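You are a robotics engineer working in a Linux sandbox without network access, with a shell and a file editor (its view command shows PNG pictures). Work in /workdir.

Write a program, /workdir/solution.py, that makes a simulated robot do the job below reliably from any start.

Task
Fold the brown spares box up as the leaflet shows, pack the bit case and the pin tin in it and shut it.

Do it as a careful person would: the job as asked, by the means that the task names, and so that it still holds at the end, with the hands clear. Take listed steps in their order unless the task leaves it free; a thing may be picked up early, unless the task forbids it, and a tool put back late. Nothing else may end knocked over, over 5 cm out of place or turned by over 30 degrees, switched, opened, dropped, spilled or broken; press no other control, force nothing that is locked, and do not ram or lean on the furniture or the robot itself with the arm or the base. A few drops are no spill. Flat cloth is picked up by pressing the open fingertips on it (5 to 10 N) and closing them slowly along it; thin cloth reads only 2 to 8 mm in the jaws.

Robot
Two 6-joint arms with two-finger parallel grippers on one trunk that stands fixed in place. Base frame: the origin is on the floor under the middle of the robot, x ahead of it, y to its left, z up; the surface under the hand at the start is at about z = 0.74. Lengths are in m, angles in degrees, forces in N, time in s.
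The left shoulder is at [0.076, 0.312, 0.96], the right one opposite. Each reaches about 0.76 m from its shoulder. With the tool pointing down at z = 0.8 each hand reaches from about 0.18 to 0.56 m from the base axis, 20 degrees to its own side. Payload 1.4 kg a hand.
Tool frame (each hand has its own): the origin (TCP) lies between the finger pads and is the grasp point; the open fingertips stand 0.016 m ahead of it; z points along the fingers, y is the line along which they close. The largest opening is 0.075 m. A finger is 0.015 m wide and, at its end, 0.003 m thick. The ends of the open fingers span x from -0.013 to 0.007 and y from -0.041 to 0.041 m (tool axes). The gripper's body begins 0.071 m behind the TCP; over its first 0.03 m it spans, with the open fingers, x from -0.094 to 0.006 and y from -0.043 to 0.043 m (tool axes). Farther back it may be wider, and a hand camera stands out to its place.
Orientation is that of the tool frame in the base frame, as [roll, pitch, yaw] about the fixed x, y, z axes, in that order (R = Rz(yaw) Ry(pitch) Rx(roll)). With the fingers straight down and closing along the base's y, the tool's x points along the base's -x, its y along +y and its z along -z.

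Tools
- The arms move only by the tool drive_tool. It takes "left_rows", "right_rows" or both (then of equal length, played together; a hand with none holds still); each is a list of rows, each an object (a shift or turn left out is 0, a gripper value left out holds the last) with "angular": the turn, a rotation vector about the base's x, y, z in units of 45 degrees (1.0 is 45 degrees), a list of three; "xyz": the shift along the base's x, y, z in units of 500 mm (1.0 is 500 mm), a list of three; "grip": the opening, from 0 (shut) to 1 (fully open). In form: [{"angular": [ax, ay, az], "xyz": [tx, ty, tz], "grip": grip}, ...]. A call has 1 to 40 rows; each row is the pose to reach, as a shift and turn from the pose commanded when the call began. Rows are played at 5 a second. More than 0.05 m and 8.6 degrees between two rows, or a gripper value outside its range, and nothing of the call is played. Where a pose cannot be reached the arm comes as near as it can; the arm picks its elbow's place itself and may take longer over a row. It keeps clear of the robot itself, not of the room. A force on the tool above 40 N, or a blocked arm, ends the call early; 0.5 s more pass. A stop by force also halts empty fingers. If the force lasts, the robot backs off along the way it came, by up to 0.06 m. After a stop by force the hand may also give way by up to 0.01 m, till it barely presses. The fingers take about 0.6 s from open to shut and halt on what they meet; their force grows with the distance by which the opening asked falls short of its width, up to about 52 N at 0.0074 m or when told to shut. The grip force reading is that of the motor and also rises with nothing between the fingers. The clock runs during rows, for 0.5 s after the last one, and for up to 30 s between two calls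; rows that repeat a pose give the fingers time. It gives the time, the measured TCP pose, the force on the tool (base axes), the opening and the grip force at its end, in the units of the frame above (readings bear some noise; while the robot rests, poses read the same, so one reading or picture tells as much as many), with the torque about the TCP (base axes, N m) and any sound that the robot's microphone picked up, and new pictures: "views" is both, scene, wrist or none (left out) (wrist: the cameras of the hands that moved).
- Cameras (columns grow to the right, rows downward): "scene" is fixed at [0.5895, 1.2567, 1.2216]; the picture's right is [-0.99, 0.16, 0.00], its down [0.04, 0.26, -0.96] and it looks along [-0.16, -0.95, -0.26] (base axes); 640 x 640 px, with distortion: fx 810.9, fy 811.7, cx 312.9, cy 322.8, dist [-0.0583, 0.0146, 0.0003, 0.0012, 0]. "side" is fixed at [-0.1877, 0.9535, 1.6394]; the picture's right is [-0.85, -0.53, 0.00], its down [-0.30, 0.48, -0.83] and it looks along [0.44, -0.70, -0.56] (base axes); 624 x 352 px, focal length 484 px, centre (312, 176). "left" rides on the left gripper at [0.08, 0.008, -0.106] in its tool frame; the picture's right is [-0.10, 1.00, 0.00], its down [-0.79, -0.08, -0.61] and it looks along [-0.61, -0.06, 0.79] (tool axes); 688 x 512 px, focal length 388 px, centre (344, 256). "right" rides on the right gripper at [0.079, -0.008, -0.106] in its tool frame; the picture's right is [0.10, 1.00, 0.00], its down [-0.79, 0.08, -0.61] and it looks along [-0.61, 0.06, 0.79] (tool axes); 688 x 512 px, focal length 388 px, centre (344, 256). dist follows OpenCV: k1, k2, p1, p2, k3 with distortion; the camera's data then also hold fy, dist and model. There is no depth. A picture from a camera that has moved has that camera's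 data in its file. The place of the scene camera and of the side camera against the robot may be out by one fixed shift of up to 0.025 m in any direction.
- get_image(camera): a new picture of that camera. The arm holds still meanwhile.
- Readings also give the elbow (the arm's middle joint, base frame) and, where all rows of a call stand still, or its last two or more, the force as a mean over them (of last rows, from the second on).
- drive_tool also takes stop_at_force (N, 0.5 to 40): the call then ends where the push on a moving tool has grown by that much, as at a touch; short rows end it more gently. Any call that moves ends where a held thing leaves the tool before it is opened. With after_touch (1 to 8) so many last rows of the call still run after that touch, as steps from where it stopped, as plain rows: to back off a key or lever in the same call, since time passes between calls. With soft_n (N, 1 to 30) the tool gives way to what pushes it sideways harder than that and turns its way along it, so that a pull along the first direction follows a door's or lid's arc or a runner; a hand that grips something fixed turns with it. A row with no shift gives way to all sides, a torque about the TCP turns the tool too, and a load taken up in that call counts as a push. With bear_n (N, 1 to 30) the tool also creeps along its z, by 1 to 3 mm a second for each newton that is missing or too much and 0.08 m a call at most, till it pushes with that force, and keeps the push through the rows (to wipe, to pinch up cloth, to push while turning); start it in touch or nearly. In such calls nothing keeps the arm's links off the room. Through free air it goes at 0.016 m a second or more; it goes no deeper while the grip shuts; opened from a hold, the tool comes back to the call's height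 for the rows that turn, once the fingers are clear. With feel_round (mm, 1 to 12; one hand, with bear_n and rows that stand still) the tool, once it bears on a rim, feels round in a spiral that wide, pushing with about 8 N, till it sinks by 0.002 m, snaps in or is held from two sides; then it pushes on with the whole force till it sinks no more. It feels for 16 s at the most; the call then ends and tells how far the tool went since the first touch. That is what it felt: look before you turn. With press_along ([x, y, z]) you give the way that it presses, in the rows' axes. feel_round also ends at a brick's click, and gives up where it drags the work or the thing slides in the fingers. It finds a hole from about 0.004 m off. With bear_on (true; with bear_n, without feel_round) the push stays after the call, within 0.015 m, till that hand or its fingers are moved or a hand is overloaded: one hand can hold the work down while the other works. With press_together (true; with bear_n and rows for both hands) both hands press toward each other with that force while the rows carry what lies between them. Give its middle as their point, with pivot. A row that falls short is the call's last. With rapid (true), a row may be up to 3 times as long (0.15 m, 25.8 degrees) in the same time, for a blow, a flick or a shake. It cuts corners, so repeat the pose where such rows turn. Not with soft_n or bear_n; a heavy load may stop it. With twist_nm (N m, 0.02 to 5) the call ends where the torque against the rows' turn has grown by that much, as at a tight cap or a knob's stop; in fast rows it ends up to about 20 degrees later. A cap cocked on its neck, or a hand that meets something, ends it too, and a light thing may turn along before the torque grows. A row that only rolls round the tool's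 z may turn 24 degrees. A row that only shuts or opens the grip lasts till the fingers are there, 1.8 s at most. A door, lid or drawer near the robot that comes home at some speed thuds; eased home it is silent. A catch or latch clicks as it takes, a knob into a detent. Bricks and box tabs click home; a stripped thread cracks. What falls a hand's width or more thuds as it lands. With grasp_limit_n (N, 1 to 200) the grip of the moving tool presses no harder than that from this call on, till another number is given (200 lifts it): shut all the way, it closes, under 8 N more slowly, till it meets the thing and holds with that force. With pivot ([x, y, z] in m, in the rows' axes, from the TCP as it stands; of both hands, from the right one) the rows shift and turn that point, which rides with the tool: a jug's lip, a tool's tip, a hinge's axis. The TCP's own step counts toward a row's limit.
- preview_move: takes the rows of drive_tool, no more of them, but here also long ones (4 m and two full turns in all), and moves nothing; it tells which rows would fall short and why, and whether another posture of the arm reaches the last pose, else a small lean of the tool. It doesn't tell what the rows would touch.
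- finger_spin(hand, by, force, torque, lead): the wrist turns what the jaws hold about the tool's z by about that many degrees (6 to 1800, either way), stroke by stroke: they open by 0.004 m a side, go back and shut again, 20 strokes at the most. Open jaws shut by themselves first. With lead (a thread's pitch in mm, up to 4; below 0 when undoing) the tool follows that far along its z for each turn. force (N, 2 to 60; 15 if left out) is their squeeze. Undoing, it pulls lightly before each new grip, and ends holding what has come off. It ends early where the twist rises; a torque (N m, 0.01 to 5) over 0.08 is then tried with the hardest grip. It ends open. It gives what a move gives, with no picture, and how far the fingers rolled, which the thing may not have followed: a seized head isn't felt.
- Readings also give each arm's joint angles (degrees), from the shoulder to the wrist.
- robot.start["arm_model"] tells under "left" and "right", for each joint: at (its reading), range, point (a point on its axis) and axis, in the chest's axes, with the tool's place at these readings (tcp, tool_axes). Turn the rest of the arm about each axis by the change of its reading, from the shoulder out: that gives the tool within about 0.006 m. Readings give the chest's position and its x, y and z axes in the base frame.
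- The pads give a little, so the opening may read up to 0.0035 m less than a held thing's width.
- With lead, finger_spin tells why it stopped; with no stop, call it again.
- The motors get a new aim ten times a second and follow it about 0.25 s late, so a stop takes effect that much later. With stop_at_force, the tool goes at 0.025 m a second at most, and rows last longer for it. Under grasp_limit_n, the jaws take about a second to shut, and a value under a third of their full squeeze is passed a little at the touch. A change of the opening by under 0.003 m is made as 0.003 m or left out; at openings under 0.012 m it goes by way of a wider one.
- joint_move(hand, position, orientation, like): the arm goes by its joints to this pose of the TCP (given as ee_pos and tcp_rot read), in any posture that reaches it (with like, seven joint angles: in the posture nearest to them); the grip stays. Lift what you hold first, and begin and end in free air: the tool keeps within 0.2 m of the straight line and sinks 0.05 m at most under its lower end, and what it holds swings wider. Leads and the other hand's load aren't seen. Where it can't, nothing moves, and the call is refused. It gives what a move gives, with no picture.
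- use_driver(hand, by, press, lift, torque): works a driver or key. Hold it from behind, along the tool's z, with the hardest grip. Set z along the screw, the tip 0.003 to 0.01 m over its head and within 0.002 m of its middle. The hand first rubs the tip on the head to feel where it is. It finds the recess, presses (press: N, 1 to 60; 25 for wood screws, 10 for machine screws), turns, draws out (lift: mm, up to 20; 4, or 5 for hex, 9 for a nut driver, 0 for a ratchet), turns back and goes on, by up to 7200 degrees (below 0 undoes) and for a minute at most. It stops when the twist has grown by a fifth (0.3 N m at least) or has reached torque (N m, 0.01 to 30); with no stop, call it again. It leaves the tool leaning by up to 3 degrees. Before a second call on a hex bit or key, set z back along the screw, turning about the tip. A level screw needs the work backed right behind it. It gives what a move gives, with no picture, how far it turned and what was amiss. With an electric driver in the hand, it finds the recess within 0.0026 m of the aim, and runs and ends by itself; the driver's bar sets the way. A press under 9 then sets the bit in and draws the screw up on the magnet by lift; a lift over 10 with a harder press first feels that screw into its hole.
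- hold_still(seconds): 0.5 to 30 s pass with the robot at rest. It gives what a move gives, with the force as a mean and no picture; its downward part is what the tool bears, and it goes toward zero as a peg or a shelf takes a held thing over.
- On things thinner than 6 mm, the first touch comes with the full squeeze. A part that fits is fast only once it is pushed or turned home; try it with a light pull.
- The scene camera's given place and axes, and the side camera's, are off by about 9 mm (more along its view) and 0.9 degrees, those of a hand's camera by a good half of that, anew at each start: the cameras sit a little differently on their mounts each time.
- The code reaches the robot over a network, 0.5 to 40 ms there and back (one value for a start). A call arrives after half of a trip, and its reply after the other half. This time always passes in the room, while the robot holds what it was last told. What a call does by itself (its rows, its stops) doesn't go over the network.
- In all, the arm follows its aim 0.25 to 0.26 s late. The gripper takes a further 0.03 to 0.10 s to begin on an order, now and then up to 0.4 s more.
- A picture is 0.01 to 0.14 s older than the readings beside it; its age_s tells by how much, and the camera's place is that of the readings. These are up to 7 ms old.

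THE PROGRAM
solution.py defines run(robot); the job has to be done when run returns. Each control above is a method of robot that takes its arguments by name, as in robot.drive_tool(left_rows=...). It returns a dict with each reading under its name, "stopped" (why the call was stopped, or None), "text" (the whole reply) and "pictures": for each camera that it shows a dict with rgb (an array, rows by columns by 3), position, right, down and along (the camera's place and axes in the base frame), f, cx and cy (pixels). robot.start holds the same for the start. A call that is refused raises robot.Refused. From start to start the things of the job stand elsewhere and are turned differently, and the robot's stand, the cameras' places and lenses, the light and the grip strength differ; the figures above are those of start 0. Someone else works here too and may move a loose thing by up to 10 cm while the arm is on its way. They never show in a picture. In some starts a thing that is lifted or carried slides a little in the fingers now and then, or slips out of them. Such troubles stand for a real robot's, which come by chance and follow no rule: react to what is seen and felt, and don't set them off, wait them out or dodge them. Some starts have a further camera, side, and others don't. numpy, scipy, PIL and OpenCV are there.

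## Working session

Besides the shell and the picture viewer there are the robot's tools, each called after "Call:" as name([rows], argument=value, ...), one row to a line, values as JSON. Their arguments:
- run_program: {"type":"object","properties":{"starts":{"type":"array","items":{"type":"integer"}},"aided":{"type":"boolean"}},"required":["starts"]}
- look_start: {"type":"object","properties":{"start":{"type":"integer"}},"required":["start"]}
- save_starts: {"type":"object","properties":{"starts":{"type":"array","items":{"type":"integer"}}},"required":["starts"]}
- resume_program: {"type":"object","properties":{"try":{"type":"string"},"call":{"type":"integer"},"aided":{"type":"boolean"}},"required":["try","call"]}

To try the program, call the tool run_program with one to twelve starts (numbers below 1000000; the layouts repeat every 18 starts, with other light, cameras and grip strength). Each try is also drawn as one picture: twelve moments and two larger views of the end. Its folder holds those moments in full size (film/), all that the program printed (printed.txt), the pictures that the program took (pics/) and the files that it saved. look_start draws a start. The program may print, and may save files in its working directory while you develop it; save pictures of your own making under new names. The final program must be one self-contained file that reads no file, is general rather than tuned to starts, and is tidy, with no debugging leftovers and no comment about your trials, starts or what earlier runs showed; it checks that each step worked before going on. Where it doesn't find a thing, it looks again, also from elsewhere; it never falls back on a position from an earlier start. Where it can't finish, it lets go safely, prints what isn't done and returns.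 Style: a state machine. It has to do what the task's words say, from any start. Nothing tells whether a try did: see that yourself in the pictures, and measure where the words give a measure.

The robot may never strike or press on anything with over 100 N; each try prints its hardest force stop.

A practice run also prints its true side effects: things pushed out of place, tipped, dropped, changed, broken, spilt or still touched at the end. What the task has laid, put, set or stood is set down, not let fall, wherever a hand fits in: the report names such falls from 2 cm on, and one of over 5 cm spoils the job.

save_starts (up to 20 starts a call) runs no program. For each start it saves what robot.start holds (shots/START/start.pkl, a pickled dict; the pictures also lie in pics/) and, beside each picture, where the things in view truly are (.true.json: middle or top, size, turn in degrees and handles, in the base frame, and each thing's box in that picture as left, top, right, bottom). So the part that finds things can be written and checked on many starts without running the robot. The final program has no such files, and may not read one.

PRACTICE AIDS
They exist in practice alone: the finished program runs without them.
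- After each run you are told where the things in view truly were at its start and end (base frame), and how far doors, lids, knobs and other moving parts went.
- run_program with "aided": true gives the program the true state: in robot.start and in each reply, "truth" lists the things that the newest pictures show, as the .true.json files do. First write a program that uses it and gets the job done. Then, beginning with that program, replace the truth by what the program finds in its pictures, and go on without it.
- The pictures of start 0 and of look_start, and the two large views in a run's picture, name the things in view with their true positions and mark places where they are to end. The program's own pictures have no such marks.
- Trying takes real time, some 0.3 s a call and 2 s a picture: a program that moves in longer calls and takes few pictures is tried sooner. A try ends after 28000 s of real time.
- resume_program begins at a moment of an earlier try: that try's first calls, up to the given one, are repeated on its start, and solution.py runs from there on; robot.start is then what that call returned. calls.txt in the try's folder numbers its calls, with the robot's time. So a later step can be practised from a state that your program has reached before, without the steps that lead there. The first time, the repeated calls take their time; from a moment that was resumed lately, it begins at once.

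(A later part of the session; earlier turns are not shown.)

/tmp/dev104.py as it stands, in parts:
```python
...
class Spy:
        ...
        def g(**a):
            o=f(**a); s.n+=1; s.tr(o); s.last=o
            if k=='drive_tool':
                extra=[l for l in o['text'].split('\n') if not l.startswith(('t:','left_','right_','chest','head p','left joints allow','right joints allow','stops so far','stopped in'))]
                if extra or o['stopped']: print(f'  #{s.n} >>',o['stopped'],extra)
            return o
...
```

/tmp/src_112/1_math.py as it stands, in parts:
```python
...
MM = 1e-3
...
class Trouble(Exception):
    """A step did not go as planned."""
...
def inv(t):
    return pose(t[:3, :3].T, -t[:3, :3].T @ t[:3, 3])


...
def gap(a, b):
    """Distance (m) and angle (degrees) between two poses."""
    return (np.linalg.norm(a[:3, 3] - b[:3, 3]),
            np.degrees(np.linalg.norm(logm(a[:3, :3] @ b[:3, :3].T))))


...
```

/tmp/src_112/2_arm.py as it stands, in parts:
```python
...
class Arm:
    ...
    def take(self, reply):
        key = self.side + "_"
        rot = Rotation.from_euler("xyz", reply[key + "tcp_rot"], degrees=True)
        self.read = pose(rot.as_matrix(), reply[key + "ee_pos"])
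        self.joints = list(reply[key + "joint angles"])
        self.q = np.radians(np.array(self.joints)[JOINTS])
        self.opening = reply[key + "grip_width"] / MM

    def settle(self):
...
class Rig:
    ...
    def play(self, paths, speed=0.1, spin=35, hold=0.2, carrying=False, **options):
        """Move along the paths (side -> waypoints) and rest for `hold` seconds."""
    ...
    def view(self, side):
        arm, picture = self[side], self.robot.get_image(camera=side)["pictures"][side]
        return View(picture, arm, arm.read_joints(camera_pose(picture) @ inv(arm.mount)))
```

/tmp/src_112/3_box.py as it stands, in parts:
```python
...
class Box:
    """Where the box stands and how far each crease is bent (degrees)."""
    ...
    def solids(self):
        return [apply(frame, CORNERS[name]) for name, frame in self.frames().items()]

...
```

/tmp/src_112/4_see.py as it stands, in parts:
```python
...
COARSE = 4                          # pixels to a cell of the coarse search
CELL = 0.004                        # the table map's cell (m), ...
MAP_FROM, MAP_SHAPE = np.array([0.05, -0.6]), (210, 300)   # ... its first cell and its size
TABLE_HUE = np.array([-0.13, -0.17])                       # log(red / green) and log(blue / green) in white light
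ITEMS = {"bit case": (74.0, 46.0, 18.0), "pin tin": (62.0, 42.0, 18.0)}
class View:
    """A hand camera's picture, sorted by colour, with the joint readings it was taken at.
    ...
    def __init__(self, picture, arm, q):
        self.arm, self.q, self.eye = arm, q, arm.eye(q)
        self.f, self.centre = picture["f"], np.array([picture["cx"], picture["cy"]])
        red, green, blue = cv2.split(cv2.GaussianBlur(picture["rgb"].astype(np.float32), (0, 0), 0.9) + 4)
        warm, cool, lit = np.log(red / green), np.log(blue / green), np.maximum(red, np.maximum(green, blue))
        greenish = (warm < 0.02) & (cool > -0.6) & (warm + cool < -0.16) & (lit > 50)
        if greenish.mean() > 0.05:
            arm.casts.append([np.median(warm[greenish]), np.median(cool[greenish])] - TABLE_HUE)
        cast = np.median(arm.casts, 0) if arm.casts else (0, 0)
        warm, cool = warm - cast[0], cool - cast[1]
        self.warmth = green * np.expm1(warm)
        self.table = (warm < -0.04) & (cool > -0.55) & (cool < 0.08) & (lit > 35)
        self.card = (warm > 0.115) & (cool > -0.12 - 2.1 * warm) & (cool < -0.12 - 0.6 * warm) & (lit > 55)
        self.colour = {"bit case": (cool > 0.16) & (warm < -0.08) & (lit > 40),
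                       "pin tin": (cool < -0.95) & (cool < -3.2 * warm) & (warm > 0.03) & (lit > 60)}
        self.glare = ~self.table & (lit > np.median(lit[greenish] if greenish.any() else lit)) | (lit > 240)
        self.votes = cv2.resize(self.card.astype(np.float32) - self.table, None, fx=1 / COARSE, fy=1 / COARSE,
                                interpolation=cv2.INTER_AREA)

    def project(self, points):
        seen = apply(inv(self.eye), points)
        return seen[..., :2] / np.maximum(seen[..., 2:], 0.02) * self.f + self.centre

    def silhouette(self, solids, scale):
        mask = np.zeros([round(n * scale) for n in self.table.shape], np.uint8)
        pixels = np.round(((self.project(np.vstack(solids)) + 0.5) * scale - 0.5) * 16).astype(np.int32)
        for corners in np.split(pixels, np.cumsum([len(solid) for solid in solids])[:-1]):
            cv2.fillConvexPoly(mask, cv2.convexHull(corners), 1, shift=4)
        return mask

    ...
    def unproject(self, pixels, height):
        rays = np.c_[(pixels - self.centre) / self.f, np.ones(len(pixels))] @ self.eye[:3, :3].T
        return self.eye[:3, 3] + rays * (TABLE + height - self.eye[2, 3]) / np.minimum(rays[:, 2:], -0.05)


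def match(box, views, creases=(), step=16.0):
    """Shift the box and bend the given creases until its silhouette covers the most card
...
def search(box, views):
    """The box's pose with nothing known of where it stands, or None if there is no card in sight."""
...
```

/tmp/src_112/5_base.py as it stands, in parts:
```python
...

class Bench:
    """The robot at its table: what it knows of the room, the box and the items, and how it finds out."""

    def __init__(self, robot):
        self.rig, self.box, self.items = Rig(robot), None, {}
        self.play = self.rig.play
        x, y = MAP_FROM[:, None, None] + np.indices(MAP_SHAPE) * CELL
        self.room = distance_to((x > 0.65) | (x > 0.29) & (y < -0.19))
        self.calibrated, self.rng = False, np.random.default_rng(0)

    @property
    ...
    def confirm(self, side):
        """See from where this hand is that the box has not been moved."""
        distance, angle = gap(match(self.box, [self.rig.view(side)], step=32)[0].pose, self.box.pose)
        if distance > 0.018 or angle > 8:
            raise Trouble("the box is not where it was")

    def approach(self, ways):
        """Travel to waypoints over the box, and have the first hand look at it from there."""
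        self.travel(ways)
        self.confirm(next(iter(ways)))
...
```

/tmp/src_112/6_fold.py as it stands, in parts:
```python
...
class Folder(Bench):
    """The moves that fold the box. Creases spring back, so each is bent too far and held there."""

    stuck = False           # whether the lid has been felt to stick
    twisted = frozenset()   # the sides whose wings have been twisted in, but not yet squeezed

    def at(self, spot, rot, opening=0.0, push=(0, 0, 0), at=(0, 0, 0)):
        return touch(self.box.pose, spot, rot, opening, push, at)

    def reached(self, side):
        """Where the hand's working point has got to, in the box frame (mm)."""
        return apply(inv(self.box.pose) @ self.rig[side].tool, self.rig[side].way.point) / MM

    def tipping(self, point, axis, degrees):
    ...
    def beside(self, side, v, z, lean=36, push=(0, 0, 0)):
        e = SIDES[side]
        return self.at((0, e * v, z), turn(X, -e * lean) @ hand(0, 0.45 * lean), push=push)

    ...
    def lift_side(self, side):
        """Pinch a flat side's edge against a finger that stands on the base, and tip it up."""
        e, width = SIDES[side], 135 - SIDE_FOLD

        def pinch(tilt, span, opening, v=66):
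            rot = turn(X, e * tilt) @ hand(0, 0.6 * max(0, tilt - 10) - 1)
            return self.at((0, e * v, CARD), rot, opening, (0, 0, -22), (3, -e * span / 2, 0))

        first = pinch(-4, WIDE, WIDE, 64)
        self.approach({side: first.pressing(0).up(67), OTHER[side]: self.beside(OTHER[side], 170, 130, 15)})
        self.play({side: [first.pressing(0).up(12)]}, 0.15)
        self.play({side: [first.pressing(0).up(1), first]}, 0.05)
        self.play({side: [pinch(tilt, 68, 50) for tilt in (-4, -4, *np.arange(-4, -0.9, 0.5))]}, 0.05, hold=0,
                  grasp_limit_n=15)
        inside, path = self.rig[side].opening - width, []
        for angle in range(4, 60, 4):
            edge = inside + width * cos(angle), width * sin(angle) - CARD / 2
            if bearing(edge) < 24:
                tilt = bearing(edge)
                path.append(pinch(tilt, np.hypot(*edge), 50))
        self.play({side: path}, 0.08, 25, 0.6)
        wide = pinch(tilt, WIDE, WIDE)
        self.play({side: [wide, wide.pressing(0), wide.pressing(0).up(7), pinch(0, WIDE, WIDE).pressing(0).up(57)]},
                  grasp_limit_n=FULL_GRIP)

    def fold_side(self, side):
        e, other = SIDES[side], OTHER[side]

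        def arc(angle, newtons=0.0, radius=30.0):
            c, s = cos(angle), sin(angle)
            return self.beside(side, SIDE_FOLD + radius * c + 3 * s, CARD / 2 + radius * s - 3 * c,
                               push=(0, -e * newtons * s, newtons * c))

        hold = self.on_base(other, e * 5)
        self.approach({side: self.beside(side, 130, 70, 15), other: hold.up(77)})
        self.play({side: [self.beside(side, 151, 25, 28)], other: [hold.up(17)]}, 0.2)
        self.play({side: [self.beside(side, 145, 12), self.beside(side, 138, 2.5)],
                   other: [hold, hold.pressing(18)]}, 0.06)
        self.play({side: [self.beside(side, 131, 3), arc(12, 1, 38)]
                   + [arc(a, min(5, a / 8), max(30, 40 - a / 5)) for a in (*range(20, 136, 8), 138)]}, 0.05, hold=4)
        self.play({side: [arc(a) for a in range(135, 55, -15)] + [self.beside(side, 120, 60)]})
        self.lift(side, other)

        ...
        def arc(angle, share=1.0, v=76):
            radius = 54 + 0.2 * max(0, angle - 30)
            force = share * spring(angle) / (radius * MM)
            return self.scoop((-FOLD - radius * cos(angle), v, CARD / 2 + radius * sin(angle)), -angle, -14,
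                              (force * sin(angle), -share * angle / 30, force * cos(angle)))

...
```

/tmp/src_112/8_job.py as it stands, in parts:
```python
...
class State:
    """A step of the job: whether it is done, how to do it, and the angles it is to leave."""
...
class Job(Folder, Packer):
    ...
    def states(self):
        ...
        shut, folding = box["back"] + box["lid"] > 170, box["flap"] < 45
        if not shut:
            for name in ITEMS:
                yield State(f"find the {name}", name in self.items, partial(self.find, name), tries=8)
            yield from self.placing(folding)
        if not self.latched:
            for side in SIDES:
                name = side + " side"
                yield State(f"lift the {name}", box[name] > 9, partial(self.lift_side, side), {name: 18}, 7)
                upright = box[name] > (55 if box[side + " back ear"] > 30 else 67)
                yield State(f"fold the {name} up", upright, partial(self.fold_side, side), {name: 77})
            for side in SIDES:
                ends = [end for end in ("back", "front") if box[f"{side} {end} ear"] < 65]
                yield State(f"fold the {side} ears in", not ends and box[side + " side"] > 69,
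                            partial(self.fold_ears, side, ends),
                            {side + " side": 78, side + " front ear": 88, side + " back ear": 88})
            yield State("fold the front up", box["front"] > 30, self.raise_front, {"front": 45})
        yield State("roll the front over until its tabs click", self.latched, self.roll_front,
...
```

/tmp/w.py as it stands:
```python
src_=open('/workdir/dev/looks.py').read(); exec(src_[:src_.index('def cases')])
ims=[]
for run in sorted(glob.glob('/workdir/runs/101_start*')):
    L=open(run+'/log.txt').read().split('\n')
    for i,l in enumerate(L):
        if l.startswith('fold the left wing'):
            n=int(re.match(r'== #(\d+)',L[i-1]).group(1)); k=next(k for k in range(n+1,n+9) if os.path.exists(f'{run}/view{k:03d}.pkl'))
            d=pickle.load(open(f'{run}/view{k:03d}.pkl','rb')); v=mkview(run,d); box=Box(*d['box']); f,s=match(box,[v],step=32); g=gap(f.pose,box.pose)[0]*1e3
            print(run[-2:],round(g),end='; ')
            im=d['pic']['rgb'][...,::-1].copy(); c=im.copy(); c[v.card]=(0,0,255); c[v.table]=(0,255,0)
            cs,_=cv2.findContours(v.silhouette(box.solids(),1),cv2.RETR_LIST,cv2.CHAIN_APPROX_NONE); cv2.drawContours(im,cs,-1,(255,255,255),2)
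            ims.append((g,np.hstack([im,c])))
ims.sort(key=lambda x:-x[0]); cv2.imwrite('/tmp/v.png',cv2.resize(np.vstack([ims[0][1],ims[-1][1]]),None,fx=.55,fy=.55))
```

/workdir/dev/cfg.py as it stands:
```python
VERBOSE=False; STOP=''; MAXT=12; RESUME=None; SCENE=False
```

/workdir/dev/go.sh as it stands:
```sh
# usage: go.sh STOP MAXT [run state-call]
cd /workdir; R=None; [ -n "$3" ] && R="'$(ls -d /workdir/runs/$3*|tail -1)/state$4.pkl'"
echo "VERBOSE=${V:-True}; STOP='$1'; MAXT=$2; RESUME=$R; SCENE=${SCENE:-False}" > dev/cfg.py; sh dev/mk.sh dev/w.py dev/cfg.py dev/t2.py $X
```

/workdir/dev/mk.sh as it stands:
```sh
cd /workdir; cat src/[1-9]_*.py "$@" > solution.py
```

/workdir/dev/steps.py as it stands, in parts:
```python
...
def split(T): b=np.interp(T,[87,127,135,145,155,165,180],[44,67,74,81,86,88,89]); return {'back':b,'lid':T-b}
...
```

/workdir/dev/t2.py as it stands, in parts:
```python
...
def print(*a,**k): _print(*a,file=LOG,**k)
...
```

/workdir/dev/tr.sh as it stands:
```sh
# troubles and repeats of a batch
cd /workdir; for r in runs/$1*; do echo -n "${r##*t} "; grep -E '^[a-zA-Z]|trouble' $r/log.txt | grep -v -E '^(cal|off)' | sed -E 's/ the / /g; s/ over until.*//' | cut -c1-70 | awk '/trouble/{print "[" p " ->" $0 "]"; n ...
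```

```bash
cd /workdir; sh dev/tr.sh 112; echo; tail -60 runs/112_start119/log.txt | cut -c1-260
```

```text
119 [again lift left side] [again fold right side up] [again fold right side up] [again fold right side up] [fold right side up -> stopped in row 16 (right hand): force on tool passed its li] 
121 
122 
123 
124 [again lift left side] 
125 [pack bit case -> stopped in row 11 (right hand): force on tool changed by as] [pack pin tin -> stopped in row 10 (left hand): force on tool changed by as ] 
126 
127 [move pin tin out of way -> pin tin is not in jaws] 
128 
129 
133 [fold flap in -> box is not where it was] [again fold flap in] [fold flap in -> box is not where it was] [fold flap in -> box is not where it was] [again fold flap in] [fold flap in -> box is not where it was] 

== #161 t=268 real=408 bc [ 618.8 -186.7] err[4.2 1.5] 1 pt [353.7 398.4] err[7.6 2. ] 1
lift the left side
  #165 l [-1.1 66.6  5. ] F[-1 -4 26] w74.1/0  box[1 -1 -0]
  #166 l [-1.5 67.2  5.1] F[-1  1 25] w66.6/13 ls=9 box[1 2 -0]
  #167 l [-1.8 69.1  4.5] F[ 2  1 23] w52.5/7 ls=47 box[1 2 -0]
  #168 ls=20 box[1 2 -0]
   refine 506 0.9
  #171 t=289 saw [387.9  94. ] -2.5 box[1 -1 -0] ls=21/20 
== #171 t=289 real=442 bc [ 618.8 -186.7] err[4.2 1.5] 1 pt [354.1 398.1] err[7.3 1.7] 1
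fold the left side up
  #175 r [-1.8  2.8  2.4] F[-1 -2 18] w0.0/40  box[1 -1 -0]
  #176 l [-0.8 76.5 22.5] F[-1  6  4] w0.0/38 lbe=-2 lfe=-2 ls=135 box[1 -1 -0]
  #177 ls=78 box[1 -1 -0]
   refine 472 0.9
  #181 t=314 saw [389.   92.6] -2.8 box[0 1 -0] ls=80/78 
== #181 t=314 real=479 bc [ 618.8 -186.7] err[4.2 1.5] 1 pt [357.8 397.5] err[ 5.4 -1.5] 0
lift the right side
  #185 r [  1.  -67.4   0.8] F[ 0  3 23] w74.4/0  box[0 1 -0]
  #186 r [ -0.9 -68.9   1.1] F[-1 -2 21] w69.9/11 rs=2 box[0 -1 -0]
  #187 r [ -0.7 -59.1  -0.6] F[ 1  0 21] w49.5/0 rs=8 box[0 -1 -0]
   refine 432 0.95
  #191 t=335 saw [387.4  93.5] -2.4 box[2 -2 -1] rs=11/8 
== #191 t=335 real=502 bc [ 618.8 -186.7] err[4.2 1.5] 1 pt [353.9 400.9] err[9.9 1. ] 1
fold the right side up
  #195 l [-3.4 -3.7  7.7] F[-2  1 24] w0.0/41  box[2 -2 -1]
  #196 r [  -1.9 -133.8    5.5] F[ -3 -23  20] w0.0/37  box[2 -1 -1]
  #197 rs=10 box[2 -1 -1]
   refine 469 0.9
  #201 t=361 saw [388.  94.] -2.3 box[1 -2 -1] rs=12/10 
== #201 t=361 real=537 bc [ 618.8 -186.7] err[4.2 1.5] 1 pt [354.2 397.9] err[7.1 1.7] 1
fold the right side up
  #205 l [-2.9 -3.9  7.6] F[-1  1 23] w0.0/38  box[1 -2 -1]
  #206 r [  -1.2 -132.4    5.4] F[ -3 -22  19] w0.0/39  box[1 -1 -1]
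   refine 478 0.9
  #211 t=386 saw [388.2  95.1] -2.2 box[1 -2 -1] rs=12/10 
== #211 t=386 real=563 bc [ 618.8 -186.7] err[4.2 1.5] 1 pt [354.5 398.1] err[7.1 1.4] 0
fold the right side up
  #215 l [-2.4 -3.5  7.6] F[ 0  1 22] w0.0/41  box[1 -2 -1]
  #216 r [  -0.2 -132.5    5.6] F[ -2 -23  18] w0.0/40  box[1 -1 0]
  #217 rs=12 box[1 -1 0]
   refine 470 0.92
  #221 t=412 saw [388.6  96.4] -2.1 box[1 -2 0] rs=13/12 
== #221 t=412 real=595 bc [ 618.8 -186.7] err[4.2 1.5] 1 pt [354.3 398.4] err[7.5 1.4] 1
fold the right side up
  #225 l [-3.  -2.7  7.6] F[-1  2 22] w0.0/41  box[1 -2 0]
  #226 >> stopped in row 16 (right hand): the force on the tool passed its limit at 40 N (the readings are from after the stop); the commanded pose is now the measured one []
  #226 rs=15 box[3 5 0]
  trouble: stopped in row 16 (right hand): the force on the tool passed its limit at 40 N (the readings are from after the stop); the commanded pose is now the measured one
   refine 488 0.95
  #235 t=435 saw [394.3 115. ] -2.5 box[1 -2 -0] rs=17/15 
== #235 t=435 real=622 bc [ 618.8 -186.7] err[4.2 1.5] 1 pt [354.7 397.9] err[6.9 1.2] 0
put the box in place
  #240 ls=80 box[1 1 -0]
  #241 l [-23.7  66.5  22.5] F[2 1 0] w2.1/53  box[-8 -25 2]
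  #242 ls=78 box[1 2 -1]
   refine 436 0.94
  #246 t=454 saw [383.2  91.4] -0.3 box[2 -2 -1]  
== #246 t=454 real=646 bc [ 618.8 -186.7] err[4.2 1.5] 1 pt [353.9 399.1] err[8.3 1.6] 0
== #247 t=458 real=650 bc [ 618.8 -186.7] err[4.2 1.5] 1 pt [353.9 399.1] err[8.3 1.6] 0
Not done: fold the right side up; fold the left ears in; fold the right ears in; fold the front up; roll the front over until its tabs click; fold the back up; crease the lid; fold the left wing in; fold the right wing in; fold the flap in; pack the bit case; 
```

```bash
cd /workdir && tail -90 runs/112_start133/log.txt | cut -c1-260
```

```text
  #185 l [-65.5  36.9  77.3] F[-2 -1 -1] w0.0/42 fw=88 iw=2 lfe=89 wt=3 box[-1 0 -1] t1
  #186 l [-48.9  38.3  82.8] F[-2  0  1] w49.4/0 fw=91 iw=9 lfe=92 rfe=97 wt=10 box[2 2 -2]
  #187 l [-24.   38.4  57.2] F[0 0 5] w49.8/1 iw=27 lfe=99 ls=80 rfe=104 wt=48 box[2 2 -2]
  #188 l [-58.8  37.   23.5] F[-1  0  5] w33.4/2 iw=48 lfe=94 ls=88 rfe=94 wt=83 box[2 2 -2]
  #189 l [-59.3  35.9  20.6] F[1 0 8] w8.7/30 iw=112 lfe=90 rfe=90 wt=68 box[2 2 -2]
  #193 r [-54.2 -53.8  45.6] F[ 1 -1 19] w0.0/41  box[2 2 -2] t1
  #194 l [-60.1  35.4  20.1] F[ 1  2 11] w8.7/30 iw=110 wt=70 box[2 2 -2] t1
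  #195 l [-60.2  35.4  20.1] F[ 0  0 11] w8.7/29  box[2 2 -2] t1
  #196 l [-60.2  35.4  20. ] F[ 0  1 11] w8.7/29  box[2 2 -2] t1
  #197 l [-60.2  35.4  20. ] F[ 1  0 10] w8.7/29  box[2 2 -2] t1
  #198 >> None ['heard: click, click']
  #198 l [-61.3  36.5  13. ] F[2 0 2] w14.1/0 fw=89 iw=98 wt=81 box[2 2 -2]
   refine 411 0.93
  #203 t=409 saw [396.7  84.4] -1.0 box[-0 -1 -0] front=90/89 top=85/81 inner=95/98 ls=90/89 rs=88/89 
== #203 t=409 real=613 bc [ 230.8 -155.3] err[ 4.  -1.5] -0 pt [343.9 397.7] err[ 1.2 -8.8] 1
put the box in place
  #209 l [-75.3 106.6  24.9] F[0 0 1] w2.3/54 ls=90 box[-50 18 8] t1
   refine 409 0.92
  #214 t=431 saw [345.8 103.8] 7.5 box[0 -0 -1]  
== #214 t=431 real=641 bc [ 230.8 -155.3] err[ 4.  -1.5] -0 pt [342.9 396.5] err[ 2.5 -8. ] 1
fold the back up
  #218 iw=100 box[-3 0 -1]
  #219 r [-63.6 -49.3  22.4] F[0 0 0] w9.1/18  box[-3 -1 -2]
  #223 l [164.2 107.6  15. ] F[ 1  0 -1] w74.9/0 r [-64.8 -54.9  19. ] F[-1  1 12] w9.1/18 bw=7 llw=3 l=3 box[-4 -2 -1] t1
  #224 l [ 49.9 108.7 100.4] F[ 3  1 -1] w74.9/1 llw=8 l=10 box[-6 -1 1] t1
  #225 bw=44 llw=2 box[-6 -1 1]
  #226 wt=79 box[-4 -2 -0]
  #228 l=0 box[-4 -2 -0]
   refine 256 0.99
  #230 t=467 saw [336.  101.5] 7.2 box[0 1 -1] back=43/43 lid=0/0 
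== #230 t=467 real=698 bc [ 230.8 -155.3] err[ 4.  -1.5] -0 pt [346.9 393.7] err[-0.5 -4.1] 0
crease the lid
  #234 iw=102 box[-3 2 -1]
  #235 r [-56.5 -47.9  23.1] F[-1 -1  1] w9.1/13  box[2 5 -1]
  #236 r [-65.1 -51.2  21.5] F[-1  0  4] w9.1/14  box[-5 3 -0] t23
  #239 l=7 box[-4 3 -0] t22
  #240 l [113.6 106.6 114.2] F[0 0 5] w2.3/54 r [-61.3 -51.5  19.3] F[2 2 9] w9.1/13 bw=57 l=15 box[1 3 -0]
  #241 l [ 73.  106.9 104.6] F[ 0 -2  2] w1.9/54 llw=-0 l=68 box[1 3 -0]
  #242 l=38 box[1 3 -0]
  #243 bw=39 l=35 box[1 3 -0]
  #244 wt=78 box[1 3 -0]
   refine 330 1.0
  #248 t=500 saw [341.3 106.9] 6.8 box[-0 1 -0] lid=35/35 
== #248 t=500 real=762 bc [ 230.8 -155.3] err[ 4.  -1.5] -0 pt [346.6 394.2] err[-0.3 -4.6] 1
fold the left wing in
  #253 bw=41 l=32 box[-7 3 -0] t26
  #261 bw=43 llw=132 l=30 lf=-7 box[-18 4 -1] t26
  #262 llw=74 lf=0 box[-17 4 -1] t25
  #264 l [112.5  57.4 101.9] F[-1  3  0] w8.7/1 r [112.   59.8 103.5] F[ 0 -3 -1] w2.3/54 llw=170 box[-12 3 -0] t25
  #265 llw=96 box[-9 3 -1] t25
  #270 l=32 box[-7 3 -0]
   refine 314 0.99
  #274 t=563 saw [340.  109.6] 7.0 box[0 0 -0] lw=98/96 
== #274 t=563 real=910 bc [ 230.8 -155.3] err[ 4.  -1.5] -0 pt [343.9 396. ] err[ 1.7 -7.2] 1
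fold the right wing in
  #279 l=30 box[-7 1 1] t27
  #283 lf=-5 rlw=131 box[-19 -1 1] t27
  #284 lf=0 rlw=74 box[-14 1 1] t27
  #286 r [109.1 -59.7 101.8] F[-1 -4  0] w10.3/2 l [108.4 -56.9 102.3] F[ 0  3 -1] w2.3/54 rlw=164 box[-14 4 1] t26
  #287 rlw=92 box[-14 4 1] t25
   refine 357 0.99
  #292 t=611 saw [337.9 109.8] 7.0 box[0 -0 -0] rw=90/92 
== #292 t=611 real=1004 bc [ 230.8 -155.3] err[ 4.  -1.5] -0 pt [344.3 395.1] err[ 1.6 -6.2] 1
fold the flap in
  trouble: the box is not where it was
   refine 337 0.99
  #303 t=624 saw [337.7 110. ] 6.9 box[0 -0 -0] flap=2/0 
== #303 t=624 real=1018 bc [ 230.8 -155.3] err[ 4.  -1.5] -0 pt [343.9 395.7] err[ 1.8 -6.9] 1
fold the flap in
  trouble: the box is not where it was
   refine 343 0.99
  #314 t=638 saw [337.8 110.3] 6.9 box[0 -1 -0] flap=0/0 
== #314 t=638 real=1033 bc [ 230.8 -155.3] err[ 4.  -1.5] -0 pt [343.8 396. ] err[ 1.8 -7.2] 1
put the box in place
  #320 l [-10.5  85.9  23. ] F[-1  0  1] w2.3/54  box[2 -4 -0]
   refine 369 0.98
  #325 t=657 saw [339.3 106.5] 7.5 box[1 0 -1]  
== #325 t=657 real=1055 bc [ 230.8 -155.3] err[ 4.  -1.5] -0 pt [343.  395.6] err[ 2.7 -7.1] 0
fold the flap in
  trouble: the box is not where it was
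   refine 364 0.97
  #336 t=670 saw [339.1 105.8] 7.0 box[1 1 -0] flap=0/0 
== #336 t=670 real=1069 bc [ 230.8 -155.3] err[ 4.  -1.5] -0 pt [343.5 395.2] err[ 2.4 -6.6] 0
fold the flap in
  trouble: the box is not where it was
   refine 371 0.99
  #347 t=684 saw [339.1 106.1] 7.0 box[1 1 -0] flap=0/0 
== #347 t=684 real=1083 bc [ 230.8 -155.3] err[ 4.  -1.5] -0 pt [343.8 395.7] err[ 1.9 -6.9] 1
== #348 t=688 real=1086 bc [ 230.8 -155.3] err[ 4.  -1.5] -0 pt [343.8 395.7] err[ 1.9 -6.9] 1
Not done: fold the flap in; pack the bit case; pack the pin tin; shut the lid
```

```bash
cd /workdir && grep -n -B3 -A22 '^pack the bit case' runs/112_start125/log.txt | cut -c1-330 | head -120; ls runs/112_start133/view29* runs/112_start133/view30*
```

```text
179-   refine 300 0.99
180-  #322 t=655 saw [341.9 105.7] 6.9 box[-0 -1 0] flap=65/61 
181-== #322 t=655 real=1072 bc [ 564.  -222.1] err[-0.3  1.1] -1 pt [349.8 397.7] err[-2.2 -8.9] 0
182:pack the bit case
183-  #335 >> stopped in row 11 (right hand): the force on the tool changed by as much as was asked; the commanded pose now lies on the row's line, as far along as the tool got []
184-  trouble: stopped in row 11 (right hand): the force on the tool changed by as much as was asked; the commanded pose now lies on the row's line, as far along as the tool got
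185-   refine 260 0.91
186-  #343 t=691 saw [325.6 181.9] 6.3 box[0 -0 1]  
187-== #343 t=691 real=1111 pt [349.9 398.2] err[-2.4 -9.4] 1
188-find the bit case
189-   refine 293 0.98
190-  #352 t=701 saw [325.6 183.8] 6.7 box[0 -2 0]  
191-== #352 t=701 real=1124 pt [348.5 396.3] err[-0.5 -8. ] -0 bc [ 563.5 -224.2] err[0.2 0.8] -1
192-put the box in place
193-  #358 l [-5.9 11.  23.4] F[-1  1  0] w2.1/50 ls=89 box[7 -81 0]
194-   refine 296 0.99
195-  #363 t=722 saw [342.1 105.4] 7.4 box[-0 -2 -0]  
196-== #363 t=722 real=1148 pt [348.7 398.2] err[-1.2 -9.8] -0 bc [ 563.5 -224.2] err[0.2 0.8] -1
197:pack the bit case
198-   refine 305 0.94
199-  #380 t=748 saw [341.7 102.8] 7.2 box[0 1 -0]  
200-== #380 t=748 real=1178 pt [352.2 397.7] err[-4.4 -8.1] -1 bc [348.4  64.2] err[-1.3 -4.2] 1
201-pack the pin tin
202-  #393 >> stopped in row 10 (left hand): the force on the tool changed by as much as was asked; the commanded pose now lies on the row's line, as far along as the tool got []
203-  trouble: stopped in row 10 (left hand): the force on the tool changed by as much as was asked; the commanded pose now lies on the row's line, as far along as the tool got
204-   refine 296 0.96
205-  #401 t=784 saw [341.6  29.9] 8.5 box[1 -2 1]  
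206-== #401 t=784 real=1219 bc [348.5  -1.4] err[-1.2  3.3] -1 pt [347.9 400.5] err[ -1.8 -10.9] 1
207-put the box in place
208-  #407 l [  4.4 163.4  24.2] F[ 0 -1  1] w2.1/50  box[14 69 -1]
209-   refine 313 0.98
210-  #412 t=804 saw [344.7 102.5] 7.2 box[0 -2 -0]  
211-== #412 t=804 real=1242 bc [352.   61.8] err[ 0.4 -4.8] -0 pt [347.8 399.7] err[ -1.5 -10.2] 0
212-pack the pin tin
213-   refine 316 0.99
214-  #429 t=832 saw [344.5 102.4] 7.4 box[0 -2 -0]  
215-== #429 t=832 real=1274 bc [349.   72.2] err[-1.4  5.9] 0 pt [336.7 147.7] err[ 1.3 -7.4] 1
216-shut the lid
217-  #433 l [-57.6  77.1  49.3] F[ 0 -2 15] w5.0/2  box[0 -2 -0]
218-  #434 r [ -0.7  -5.5 102.2] F[2 1 0] w72.1/0 l=57 box[0 -2 -0]
219-  #435 r [-6.4 -5.1 97.6] F[1 0 2] w72.1/0 bw=86 l=59 box[-1 -2 -0]
runs/112_start133/view291.pkl
runs/112_start133/view292.pkl
runs/112_start133/view294.pkl
runs/112_start133/view302.pkl
runs/112_start133/view303.pkl
runs/112_start133/view305.pkl
```

```bash
cd /workdir && for r in runs/107_* runs/109_* runs/112_*; do grep -A9 -E '^lift the' $r/log.txt | awk -v r=${r##*/} '/^lift/{s=$3; n=0} /#[0-9]+ [lr] \[/{n++; if(n==2){match($0,/w[0-9.]+\/[0-9]+/); a=substr($0,RSTART,RLENGTH)} if(n==3){match($0,/w[0-9.]+\/[0-9]+/); b=substr($0,RSTART,RLENGTH); match($0,/[lr]s=[0-9]+/); c=RSTART?substr($0,RSTART,RLENGTH):""}} /saw/{if(s!=""){match($0,/[lr]s=[0-9-]+\/[0-9-]+/); print r,s,a,b,c,substr($0,RSTART,RLENGTH); s=""}}'; done | column -c 200
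```

```text
bash: column: command not found
```

```bash
cd /workdir && cat > /tmp/lifts.py <<'E'
import sys,glob,re
for r in sorted(sum((glob.glob(f'/workdir/runs/{n}_*') for n in sys.argv[1:]),[])):
    try: L=open(r+'/log.txt').read().split('\n')
    except: continue
    o=[]
    for i,l in enumerate(L):
        if l.startswith('lift the'):
            seg=[]
            for m in L[i+1:]:
                if m.startswith('=='): break
                seg.append(m)
            ws=[re.search(r'\[ *(\S+) +(\S+) +(\S+) *\] F.*w([\d.]+)/(\d+)(.*)box',m) for m in seg]
            ws=[w for w in ws if w]
            saw=[re.search(r'[lr]s=(-?\d+/-?\d+)',m) for m in seg if 'saw' in m]
            o.append(l[9]+' '+' '.join(f'z{float(w[3]):.0f},{float(w[4]):.1f}/{w[5]}{"("+"".join(re.findall(r"[lr]s=(.d+)".replace(".",chr(92)),w[6]))+")"}' for w in ws[1:3])+' '+(saw[0][1] if saw and saw[0] else '?'))
    print(r.split('/')[-1],' | '.join(o))
E
python3 /tmp/lifts.py 105 107 109 112
```

```text
105_start100 l z-3,68.4/16() z-3,52.5/7(34) 11/14 | r z2,71.6/11(2) z1,51.9/8(37) 18/17
105_start101 l z6,69.9/13() z6,59.0/9(41) 16/17 | r z2,66.8/14(2) z1,55.6/8(36) 18/14
105_start102 l z2,69.5/9(2) z3,62.0/8(38) 14/15 | r z-0,67.5/12(2) z-0,56.8/9(37) 13/14
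105_start103 l z0,68.3/14(2) z0,56.0/7(37) 13/14 | r z1,65.8/11(2) z1,51.5/7(35) 16/14
105_start104 l z0,69.8/12(2) z-1,53.4/7(39) 15/17 | r z1,67.8/14(2) z2,58.2/9(37) 15/14
105_start105 l z0,69.0/13(2) z1,59.5/9(37) 13/14 | r z-1,69.8/14(2) z-2,51.0/0(12) 13/12
105_start106 l z2,70.9/14(2) z1,55.4/6(39) 14/16 | r z0,68.4/16(2) z-1,51.5/6(34) 17/14
105_start107 l z7,71.6/0() 3/0 | l z2,69.8/11(2) z2,54.2/6(39) 17/17 | r z1,67.6/11(2) z2,54.9/6(36) 18/14
105_start108 l z1,67.3/12(2) z2,57.1/8(37) 14/14 | r z1,70.0/13(3) z1,56.8/8(40) 19/16
105_start109 l z2,70.2/13() z2,57.3/8(40) 17/16 | r z1,68.4/14(2) z1,58.5/8(37) 17/14
105_start110 l z3,69.4/11() z2,51.7/7(34) 12/14 | r z-1,66.6/9(2) z-2,52.9/7(35) 14/14
105_start111 l z2,68.2/13() z2,57.6/8(37) 13/14 | r z0,67.9/11(2) z-1,52.8/6(35) 16/14
107_start100 l z-2,67.9/13(2) z-2,52.5/8(35) 12/14 | r z1,71.6/12(2) z-1,51.3/8(37) 18/17
107_start101 l z5,68.5/11(2) z6,62.8/9(38) 15/15 | r z2,68.7/14(2) z2,60.9/9(37) 17/14
107_start102 l z2,68.5/12(2) z2,60.2/9(38) 14/15 | r z-0,68.8/15(2) z0,59.0/8(37) 13/14
107_start107 l z2,69.8/11(2) z3,54.2/6(40) 16/16 | r z4,68.5/11(2) z4,55.8/7(36) 17/14
107_start112 l z1,71.8/12(2) z0,57.2/8(40) 16/17 | r z-1,70.6/13(2) z-0,58.9/9(40) 19/16
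107_start113 l z1,69.3/16(2) z-0,52.2/9(34) 15/14 | r z1,69.0/14(2) z2,62.1/9(38) 16/14
107_start114 l z1,68.4/15(2) z-0,51.3/6(34) 14/14 | r z-1,66.3/9(2) z-1,50.9/7(35) 14/13
107_start115 l z2,68.6/10(3) z2,56.7/9(38) 16/15 | r z-0,70.7/14(2) z-1,51.3/8(36) 20/16
107_start116 l z3,68.7/13(2) z2,51.9/6(35) 11/14 | r z0,68.1/13(2) z-0,55.4/6(35) 14/13
107_start117 l z3,70.8/14(2) z4,59.2/9(41) 17/17 | r z0,69.2/14(2) z1,63.0/9(38) 17/14
107_start118 l z-1,67.8/11(2) z-1,52.4/7(34) 11/14 | r z0,70.0/11(2) z-1,51.7/0(16) 16/16
107_start79 l z1,68.1/12(2) z-0,49.4/0(6) 8/6 | l z1,66.6/11(10) z0,52.5/7(47) 22/21 | r z-1,68.4/11(3) z-2,52.5/6(34) 17/14
109_start102 l z6,67.8/0() 1/0 | l z2,70.0/11(2) z2,58.3/9(41) 15/17 | r z-0,68.3/13(2) z-0,60.0/9(37) 14/14
109_start79 l z1,67.6/13(2) z-0,50.7/0(6) 7/6 | l z1,65.8/11(10) z0,51.5/6(48) 22/21 | r z-1,69.7/10(2) z-2,52.3/6(37) 19/15
112_start119 l z5,70.8/14() z3,49.8/0(8) 8/8 | l z5,66.6/13(9) z4,52.5/7(47) 21/20 | r z1,69.9/11(2) z-1,49.5/0(8) 11/8
112_start121 l z1,66.7/10(2) z0,51.8/8(36) 14/15 | r z0,66.3/12(2) z-0,51.5/7(35) 16/15
112_start122 l z1,69.9/12(2) z1,57.0/8(40) 16/16 | r z2,68.7/14(2) z1,52.5/8(34) 16/14
112_start123 l z0,67.3/12(2) z-0,53.5/7(36) 15/14 | r z-1,68.2/14(2) z-1,55.0/7(36) 16/14
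112_start124 l z3,67.0/14(2) z2,51.2/0(8) 7/8 | l z3,67.3/14(10) z2,51.8/8(46) 18/21 | r z-0,69.8/10(2) z-2,51.5/8(38) 20/17
112_start125 l z2,72.3/12(2) z2,57.9/9(39) 18/17 | r z2,68.4/10(2) z3,63.3/9(38) 18/14
112_start126 l z0,69.9/13(2) z-0,55.1/9(40) 16/17 | r z0,68.1/13(2) z-0,52.0/8(34) 16/14
112_start127 l z2,67.3/14(2) z1,52.1/6(35) 13/14 | r z1,66.7/15(3) z-0,51.2/6(34) 18/14
112_start128 l z2,69.0/10(2) z2,57.6/8(38) 12/14 | r z-1,67.2/13(3) z-2,51.3/7(35) 15/14
112_start129 l z2,67.9/12(2) z2,57.8/8(37) 14/14 | r z1,69.8/13(2) z1,57.5/8(40) 17/16
112_start133 l z2,68.0/10(3) z0,51.3/7(35) 14/15 | r z-2,66.1/14(2) z-1,53.2/7(35) 17/13
```

```bash
cd /workdir && ls dev; cat > /tmp/cv.py <<'E'
import sys,pickle,glob
src=''.join(open(f).read() for f in sorted(glob.glob('/workdir/src/[1-9]_*.py')))
exec(src)
class A:
    def __init__(s,eye): s.e=eye; s.casts=[]
    def eye(s,q): return s.e
def load(f,casts=None):
    d=pickle.load(open(f,'rb')); a=A(d['eye'])
    if casts is not None: a.casts=casts
    return View(d['pic'],a,d['q']),d
if __name__=='__main__':
    f=sys.argv[1]; run=f.rsplit('/',1)[0]; d=pickle.load(open(f,'rb'))
    S=pickle.load(open(sorted(glob.glob(run+'/state*.pkl'))[-1],'rb'))
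    v,d=load(f,list(S['arms'][d['side']]['casts']))
    box=Box(*d['box']); b,sc=match(box,[v],step=32); s0=match(box,[v],step=0)[1]
    print(gap(b.pose,box.pose),s0,sc,(inv(box.pose)@b.pose)[:2,3])
    im=d['pic']['rgb'].copy(); m=np.zeros_like(im); m[v.card]=(200,140,60); m[v.table]=(40,140,40)
    for x in (im,m):
        for bb,c in ((box,(255,0,0)),(b,(0,0,255))):
            cs,_=cv2.findContours(v.silhouette(bb.solids(),1),cv2.RETR_LIST,cv2.CHAIN_APPROX_SIMPLE); cv2.drawContours(x,cs,-1,c,1)
    cv2.imwrite('/tmp/v.png',np.hstack([im,m])[...,::-1])
E
python3 /tmp/cv.py runs/112_start133/view294.pkl
```

```text
6_fold_forks.py
6_fold_twist.py
__pycache__
a.py
b.sh
cal2.py
cal3.py
cal4.py
cal5.py
calfit.py
cfg.py
collect.py
d.py
dry.py
dry2.py
e.py
easels.pkl
flat.py
go.sh
it.py
kin.py
lg.sh
lib0.py
looks.py
mk.sh
mont.py
moved.py
o.py
off.py
ov.py
p1_math.py
p2_arm.py
p3_box.py
prev.py
single.py
split.py
steps.py
t1.py
t2.py
top.py
tr.sh
w.py
x.py
x_rig.py
z.py
(np.float64(0.005041516747204622), np.float64(27.999999999999996)) 5121.625 5517.75 [0.0033005  0.00381098]
```

View /tmp/v.png

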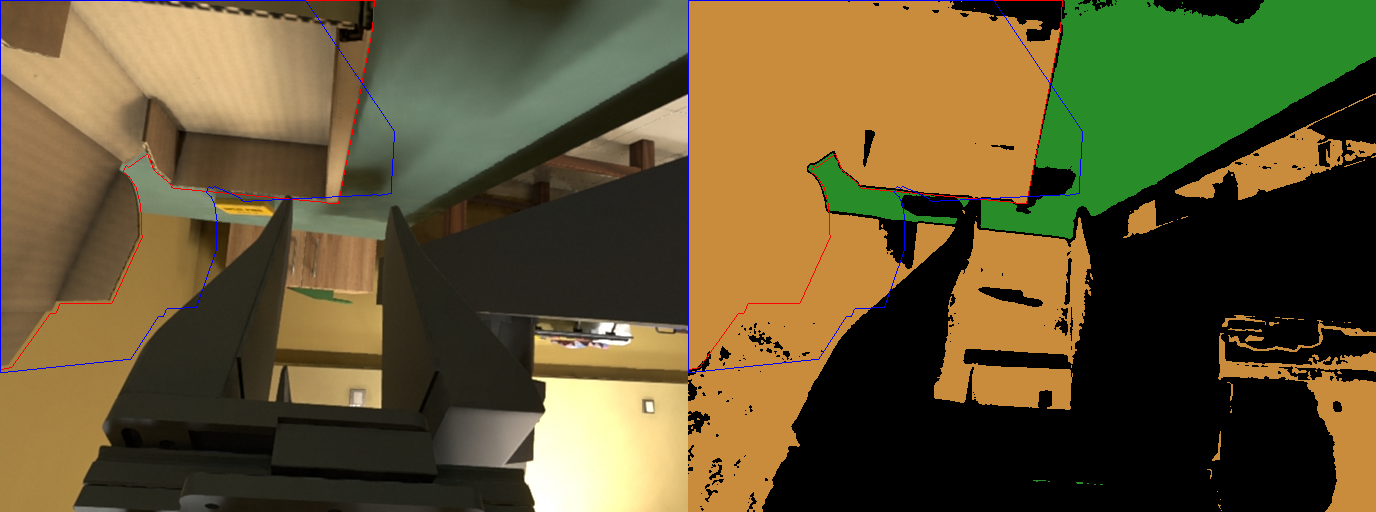

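```bash
cd /workdir && python3 - <<'E'
import re
def sub(f,a,b):
    s=open(f).read(); assert s.count(a)==1,(f,a,s.count(a)); open(f,'w').write(s.replace(a,b))
sub('src/4_see.py','''                                interpolation=cv2.INTER_AREA)
''','''                                interpolation=cv2.INTER_AREA)
        self.votes *= self.backed_by_table()

    def backed_by_table(self):
        """The coarse cells in which the table is the background; walls and floor may look like card."""
        pixels = (np.indices(self.votes.shape)[::-1].reshape(2, -1).T + 0.5) * COARSE
        x, y, _ = self.unproject(pixels, 0).T
        return ((x > TABLE_TOP[0]) & (x < TABLE_TOP[1]) & (np.abs(y) < TABLE_TOP[2])).reshape(self.votes.shape)
''')
sub('src/4_see.py','''TABLE_HUE =''','''TABLE_TOP = (0.1, 0.9, 0.65)                               # its least and most x and its most y
TABLE_HUE =''')
E
cat > /tmp/tt.py <<'E'
import sys; sys.path.insert(0,'/tmp')
from cv import *
# table extents per run from survey views
for run in sorted(glob.glob('/workdir/runs/112_*'))+sorted(glob.glob('/workdir/runs/107_*')):
    fs=sorted(glob.glob(run+'/view*.pkl'))
    if not fs: continue
    S=pickle.load(open(sorted(glob.glob(run+'/state*.pkl'))[-1],'rb'))
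    P=[]
    for f in fs[22:60:2]:
        d=pickle.load(open(f,'rb')); v,d=load(f,list(S['arms'][d['side']]['casts']))
        m=cv2.erode(v.table.astype(np.uint8),np.ones((7,7),np.uint8))
        n,l,st,_=cv2.connectedComponentsWithStats(m)
        m=np.isin(l,1+np.flatnonzero(st[1:,4]>8000))
        px=np.argwhere(m)[::7,::-1].astype(float); P.append(v.unproject(px,0))
    P=np.vstack(P); print(run[-12:],np.round(np.percentile(P[:,0],[.01,99.99]),2),np.round(np.percentile(P[:,1],[.01,99.99]),2))
E
python3 /tmp/tt.py; python3 /tmp/cv.py runs/112_start133/view294.pkl
```

```text
112_start119 [0.22 0.77] [-0.7   0.53]
112_start121 [0.14 0.66] [-0.65  0.58]
112_start122 [0.14 0.66] [-0.65  0.59]
112_start123 [0.13 0.65] [-0.65  0.58]
112_start124 [0.17 0.72] [-0.71  0.54]
112_start125 [0.22 0.77] [-0.71  0.54]
112_start126 [0.15 0.7 ] [-0.75  0.49]
112_start127 [0.15 0.67] [-0.77  0.48]
112_start128 [0.14 0.66] [-0.75  0.49]
112_start129 [0.15 0.67] [-0.66  0.59]
112_start133 [0.14 0.66] [-0.68  0.57]
107_start100 [0.13 0.65] [-0.75  0.49]
107_start101 [0.22 0.77] [-0.72  0.53]
107_start102 [0.14 0.66] [-0.66  0.58]
107_start107 [0.22 0.77] [-0.71  0.54]
107_start112 [0.21 0.76] [-0.72  0.54]
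107_start113 [0.14 0.66] [-0.7   0.54]
107_start114 [0.13 0.73] [-0.7   0.62]
107_start115 [0.14 0.66] [-0.67  0.57]
107_start116 [0.15 0.67] [-0.81  0.44]
107_start117 [0.22 0.77] [-0.76  0.48]
107_start118 [0.13 0.65] [-0.75  0.49]
/107_start79 [0.13 0.66] [-0.67  0.57]
(np.float64(0.0020000000000000018), np.float64(0.0)) 4218.0625 4226.875 [-0.0002437 -0.0019851]
```

```bash
cd /workdir && cp /tmp/src_112/4_see.py src/4_see.py && python3 - <<'E'
import re
def sub(f,a,b):
    s=open(f).read(); assert s.count(a)==1,(f,a,s.count(a)); open(f,'w').write(s.replace(a,b))
sub('src/4_see.py','''                                interpolation=cv2.INTER_AREA)
''','''                                interpolation=cv2.INTER_AREA)
        self.votes *= self.table_behind()

    def table_behind(self):
        """The coarse cells that have the table's map for a background; the room beyond it may look like card."""
        pixels = (np.indices(self.votes.shape)[::-1].reshape(2, -1).T + 0.5) * COARSE
        cells = (self.unproject(pixels, 0)[:, :2] - MAP_FROM) / CELL
        return ((cells > 0) & (cells < MAP_SHAPE)).all(1).reshape(self.votes.shape)
''')
sub('src/2_arm.py','''        self.opening = reply[key + "grip_width"] / MM
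''','''        self.opening, self.squeeze = reply[key + "grip_width"] / MM, reply[key + "gripper_force"]
''')
sub('src/5_base.py','''        """See from where this hand is that the box has not been moved."""
        distance, angle = gap(match(self.box, [self.rig.view(side)], step=32)[0].pose, self.box.pose)
        if distance > 0.018 or angle > 8:
            raise Trouble("the box is not where it was")
''','''        """See from where this hand is that the box has not been moved.
        A doubt that a proper look has settled is not raised again at once."""
        settled = self.doubted is not None and not apart(self.doubted, self.box.pose)
        moved = not settled and apart(match(self.box, [self.rig.view(side)], step=32)[0].pose, self.box.pose)
        self.doubted = self.box.pose if moved else None
        if moved:
            raise Trouble("the box is not where it was")
''')
sub('src/5_base.py','''class Bench:
''','''def apart(a, b):
    distance, angle = gap(a, b)
    return distance > 0.018 or angle > 8


class Bench:
''')
sub('src/5_base.py','''        self.calibrated, self.rng = False, np.random.default_rng(0)
''','''        self.calibrated, self.doubted, self.rng = False, None, np.random.default_rng(0)
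''')
sub('src/6_fold.py','''    twisted = frozenset()   # the sides whose wings have been twisted in, but not yet squeezed
''','''    lifted = frozenset()    # the sides that have been tipped up far enough for a finger to get under them
    twisted = frozenset()   # the sides whose wings have been twisted in, but not yet squeezed
''')
sub('src/6_fold.py','''        self.play({side: path}, 0.08, 25, 0.6)
''','''        self.play({side: path}, 0.08, 25, 0.6)
        if self.rig[side].squeeze > 3:
            self.lifted |= {side}
''')
sub('src/6_fold.py','''        self.play({side: [self.beside(side, 131, 3), arc(12, 1, 38)]
                   + [arc(a, min(5, a / 8), max(30, 40 - a / 5)) for a in (*range(20, 136, 8), 138)]}, 0.05, hold=4)
''','''        path = [arc(a, min(5, a / 8), max(30, 40 - a / 5)) for a in (*range(20, 136, 8), 138)]
        self.lifted -= {side}
        self.play({side: [self.beside(side, 131, 3), arc(12, 1, 38), *path[:4]]}, 0.05, hold=0)
        if e * self.reached(side)[1] > 127:
            raise Trouble(f"the finger has not got under the {side} side")
        self.play({side: path[4:]}, 0.05, hold=4)
''')
sub('src/8_job.py','''                yield State(f"lift the {name}", box[name] > 9, partial(self.lift_side, side), {name: 18}, 7)
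''','''                yield State(f"lift the {name}", box[name] > (9 if side in self.lifted else 30),
                            partial(self.lift_side, side), {name: 16}, 8)
''')
E
cat > /tmp/cf.py <<'E'
import sys; sys.path.insert(0,'/tmp')
from cv import *
from multiprocessing import Pool
def one(run):
    fs=sorted(glob.glob(run+'/view*.pkl')); out=[]
    if not fs: return ''
    S=pickle.load(open(sorted(glob.glob(run+'/state*.pkl'))[-1],'rb'))
    st=sorted(int(f.split('state')[-1][:-4]) for f in glob.glob(run+'/state*.pkl'))
    ns=[int(f[-7:-4]) for f in fs]
    L=open(run+'/log.txt').read().split('\n'); names={}
    for a,b in zip(L,L[1:]):
        if a.startswith('== #'): names[int(a.split()[1][1:])]=b
    for s in sorted(names):
        if s<st[0] or names[s].startswith(('move','find','The','Not','pack')): continue
        n=min([k for k in ns if k>s],default=None)
        if n is None: continue
        f=run+'/view%03d.pkl'%n
        d=pickle.load(open(f,'rb')); v,d=load(f,list(S['arms'][d['side']]['casts']))
        box=Box(*d['box']); g=gap(match(box,[v],step=32)[0].pose,box.pose)
        if g[0]>0.009 or g[1]>4: out.append(f'{n} {names[s][:22]} {g[0]*1000:.0f}/{g[1]:.0f}')
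    return run[-12:]+' '+' | '.join(out)
with Pool(8) as p:
    for l in p.map(one,sorted(glob.glob('/workdir/runs/112_*'))+sorted(glob.glob('/workdir/runs/107_*'))): print(l)
E
nproc; time python3 /tmp/cf.py
```

```text
2
112_start119 
112_start121 110 fold the right side up 10/2
112_start122 
112_start123 
112_start124 
112_start125 
112_start126 
112_start127 237 fold the back up 9/2
112_start128 288 fold the flap in 10/1
112_start129 
112_start133 
107_start100 386 shut the lid 15/2
107_start101 
107_start102 
107_start107 
107_start112 
107_start113 
107_start114 
107_start115 
107_start116 251 fold the back up 10/0
107_start117 
107_start118 
/107_start79 
real	0m7.588s
user	0m13.238s
sys	0m1.233s
```

```bash
cd /workdir && V=True sh dev/go.sh 'roll the front' 6 112_start119 191; cat dev/cfg.py
```

```text
VERBOSE=True; STOP='roll the front'; MAXT=6; RESUME='/workdir/runs/112_start119/state191.pkl'; SCENE=False
```

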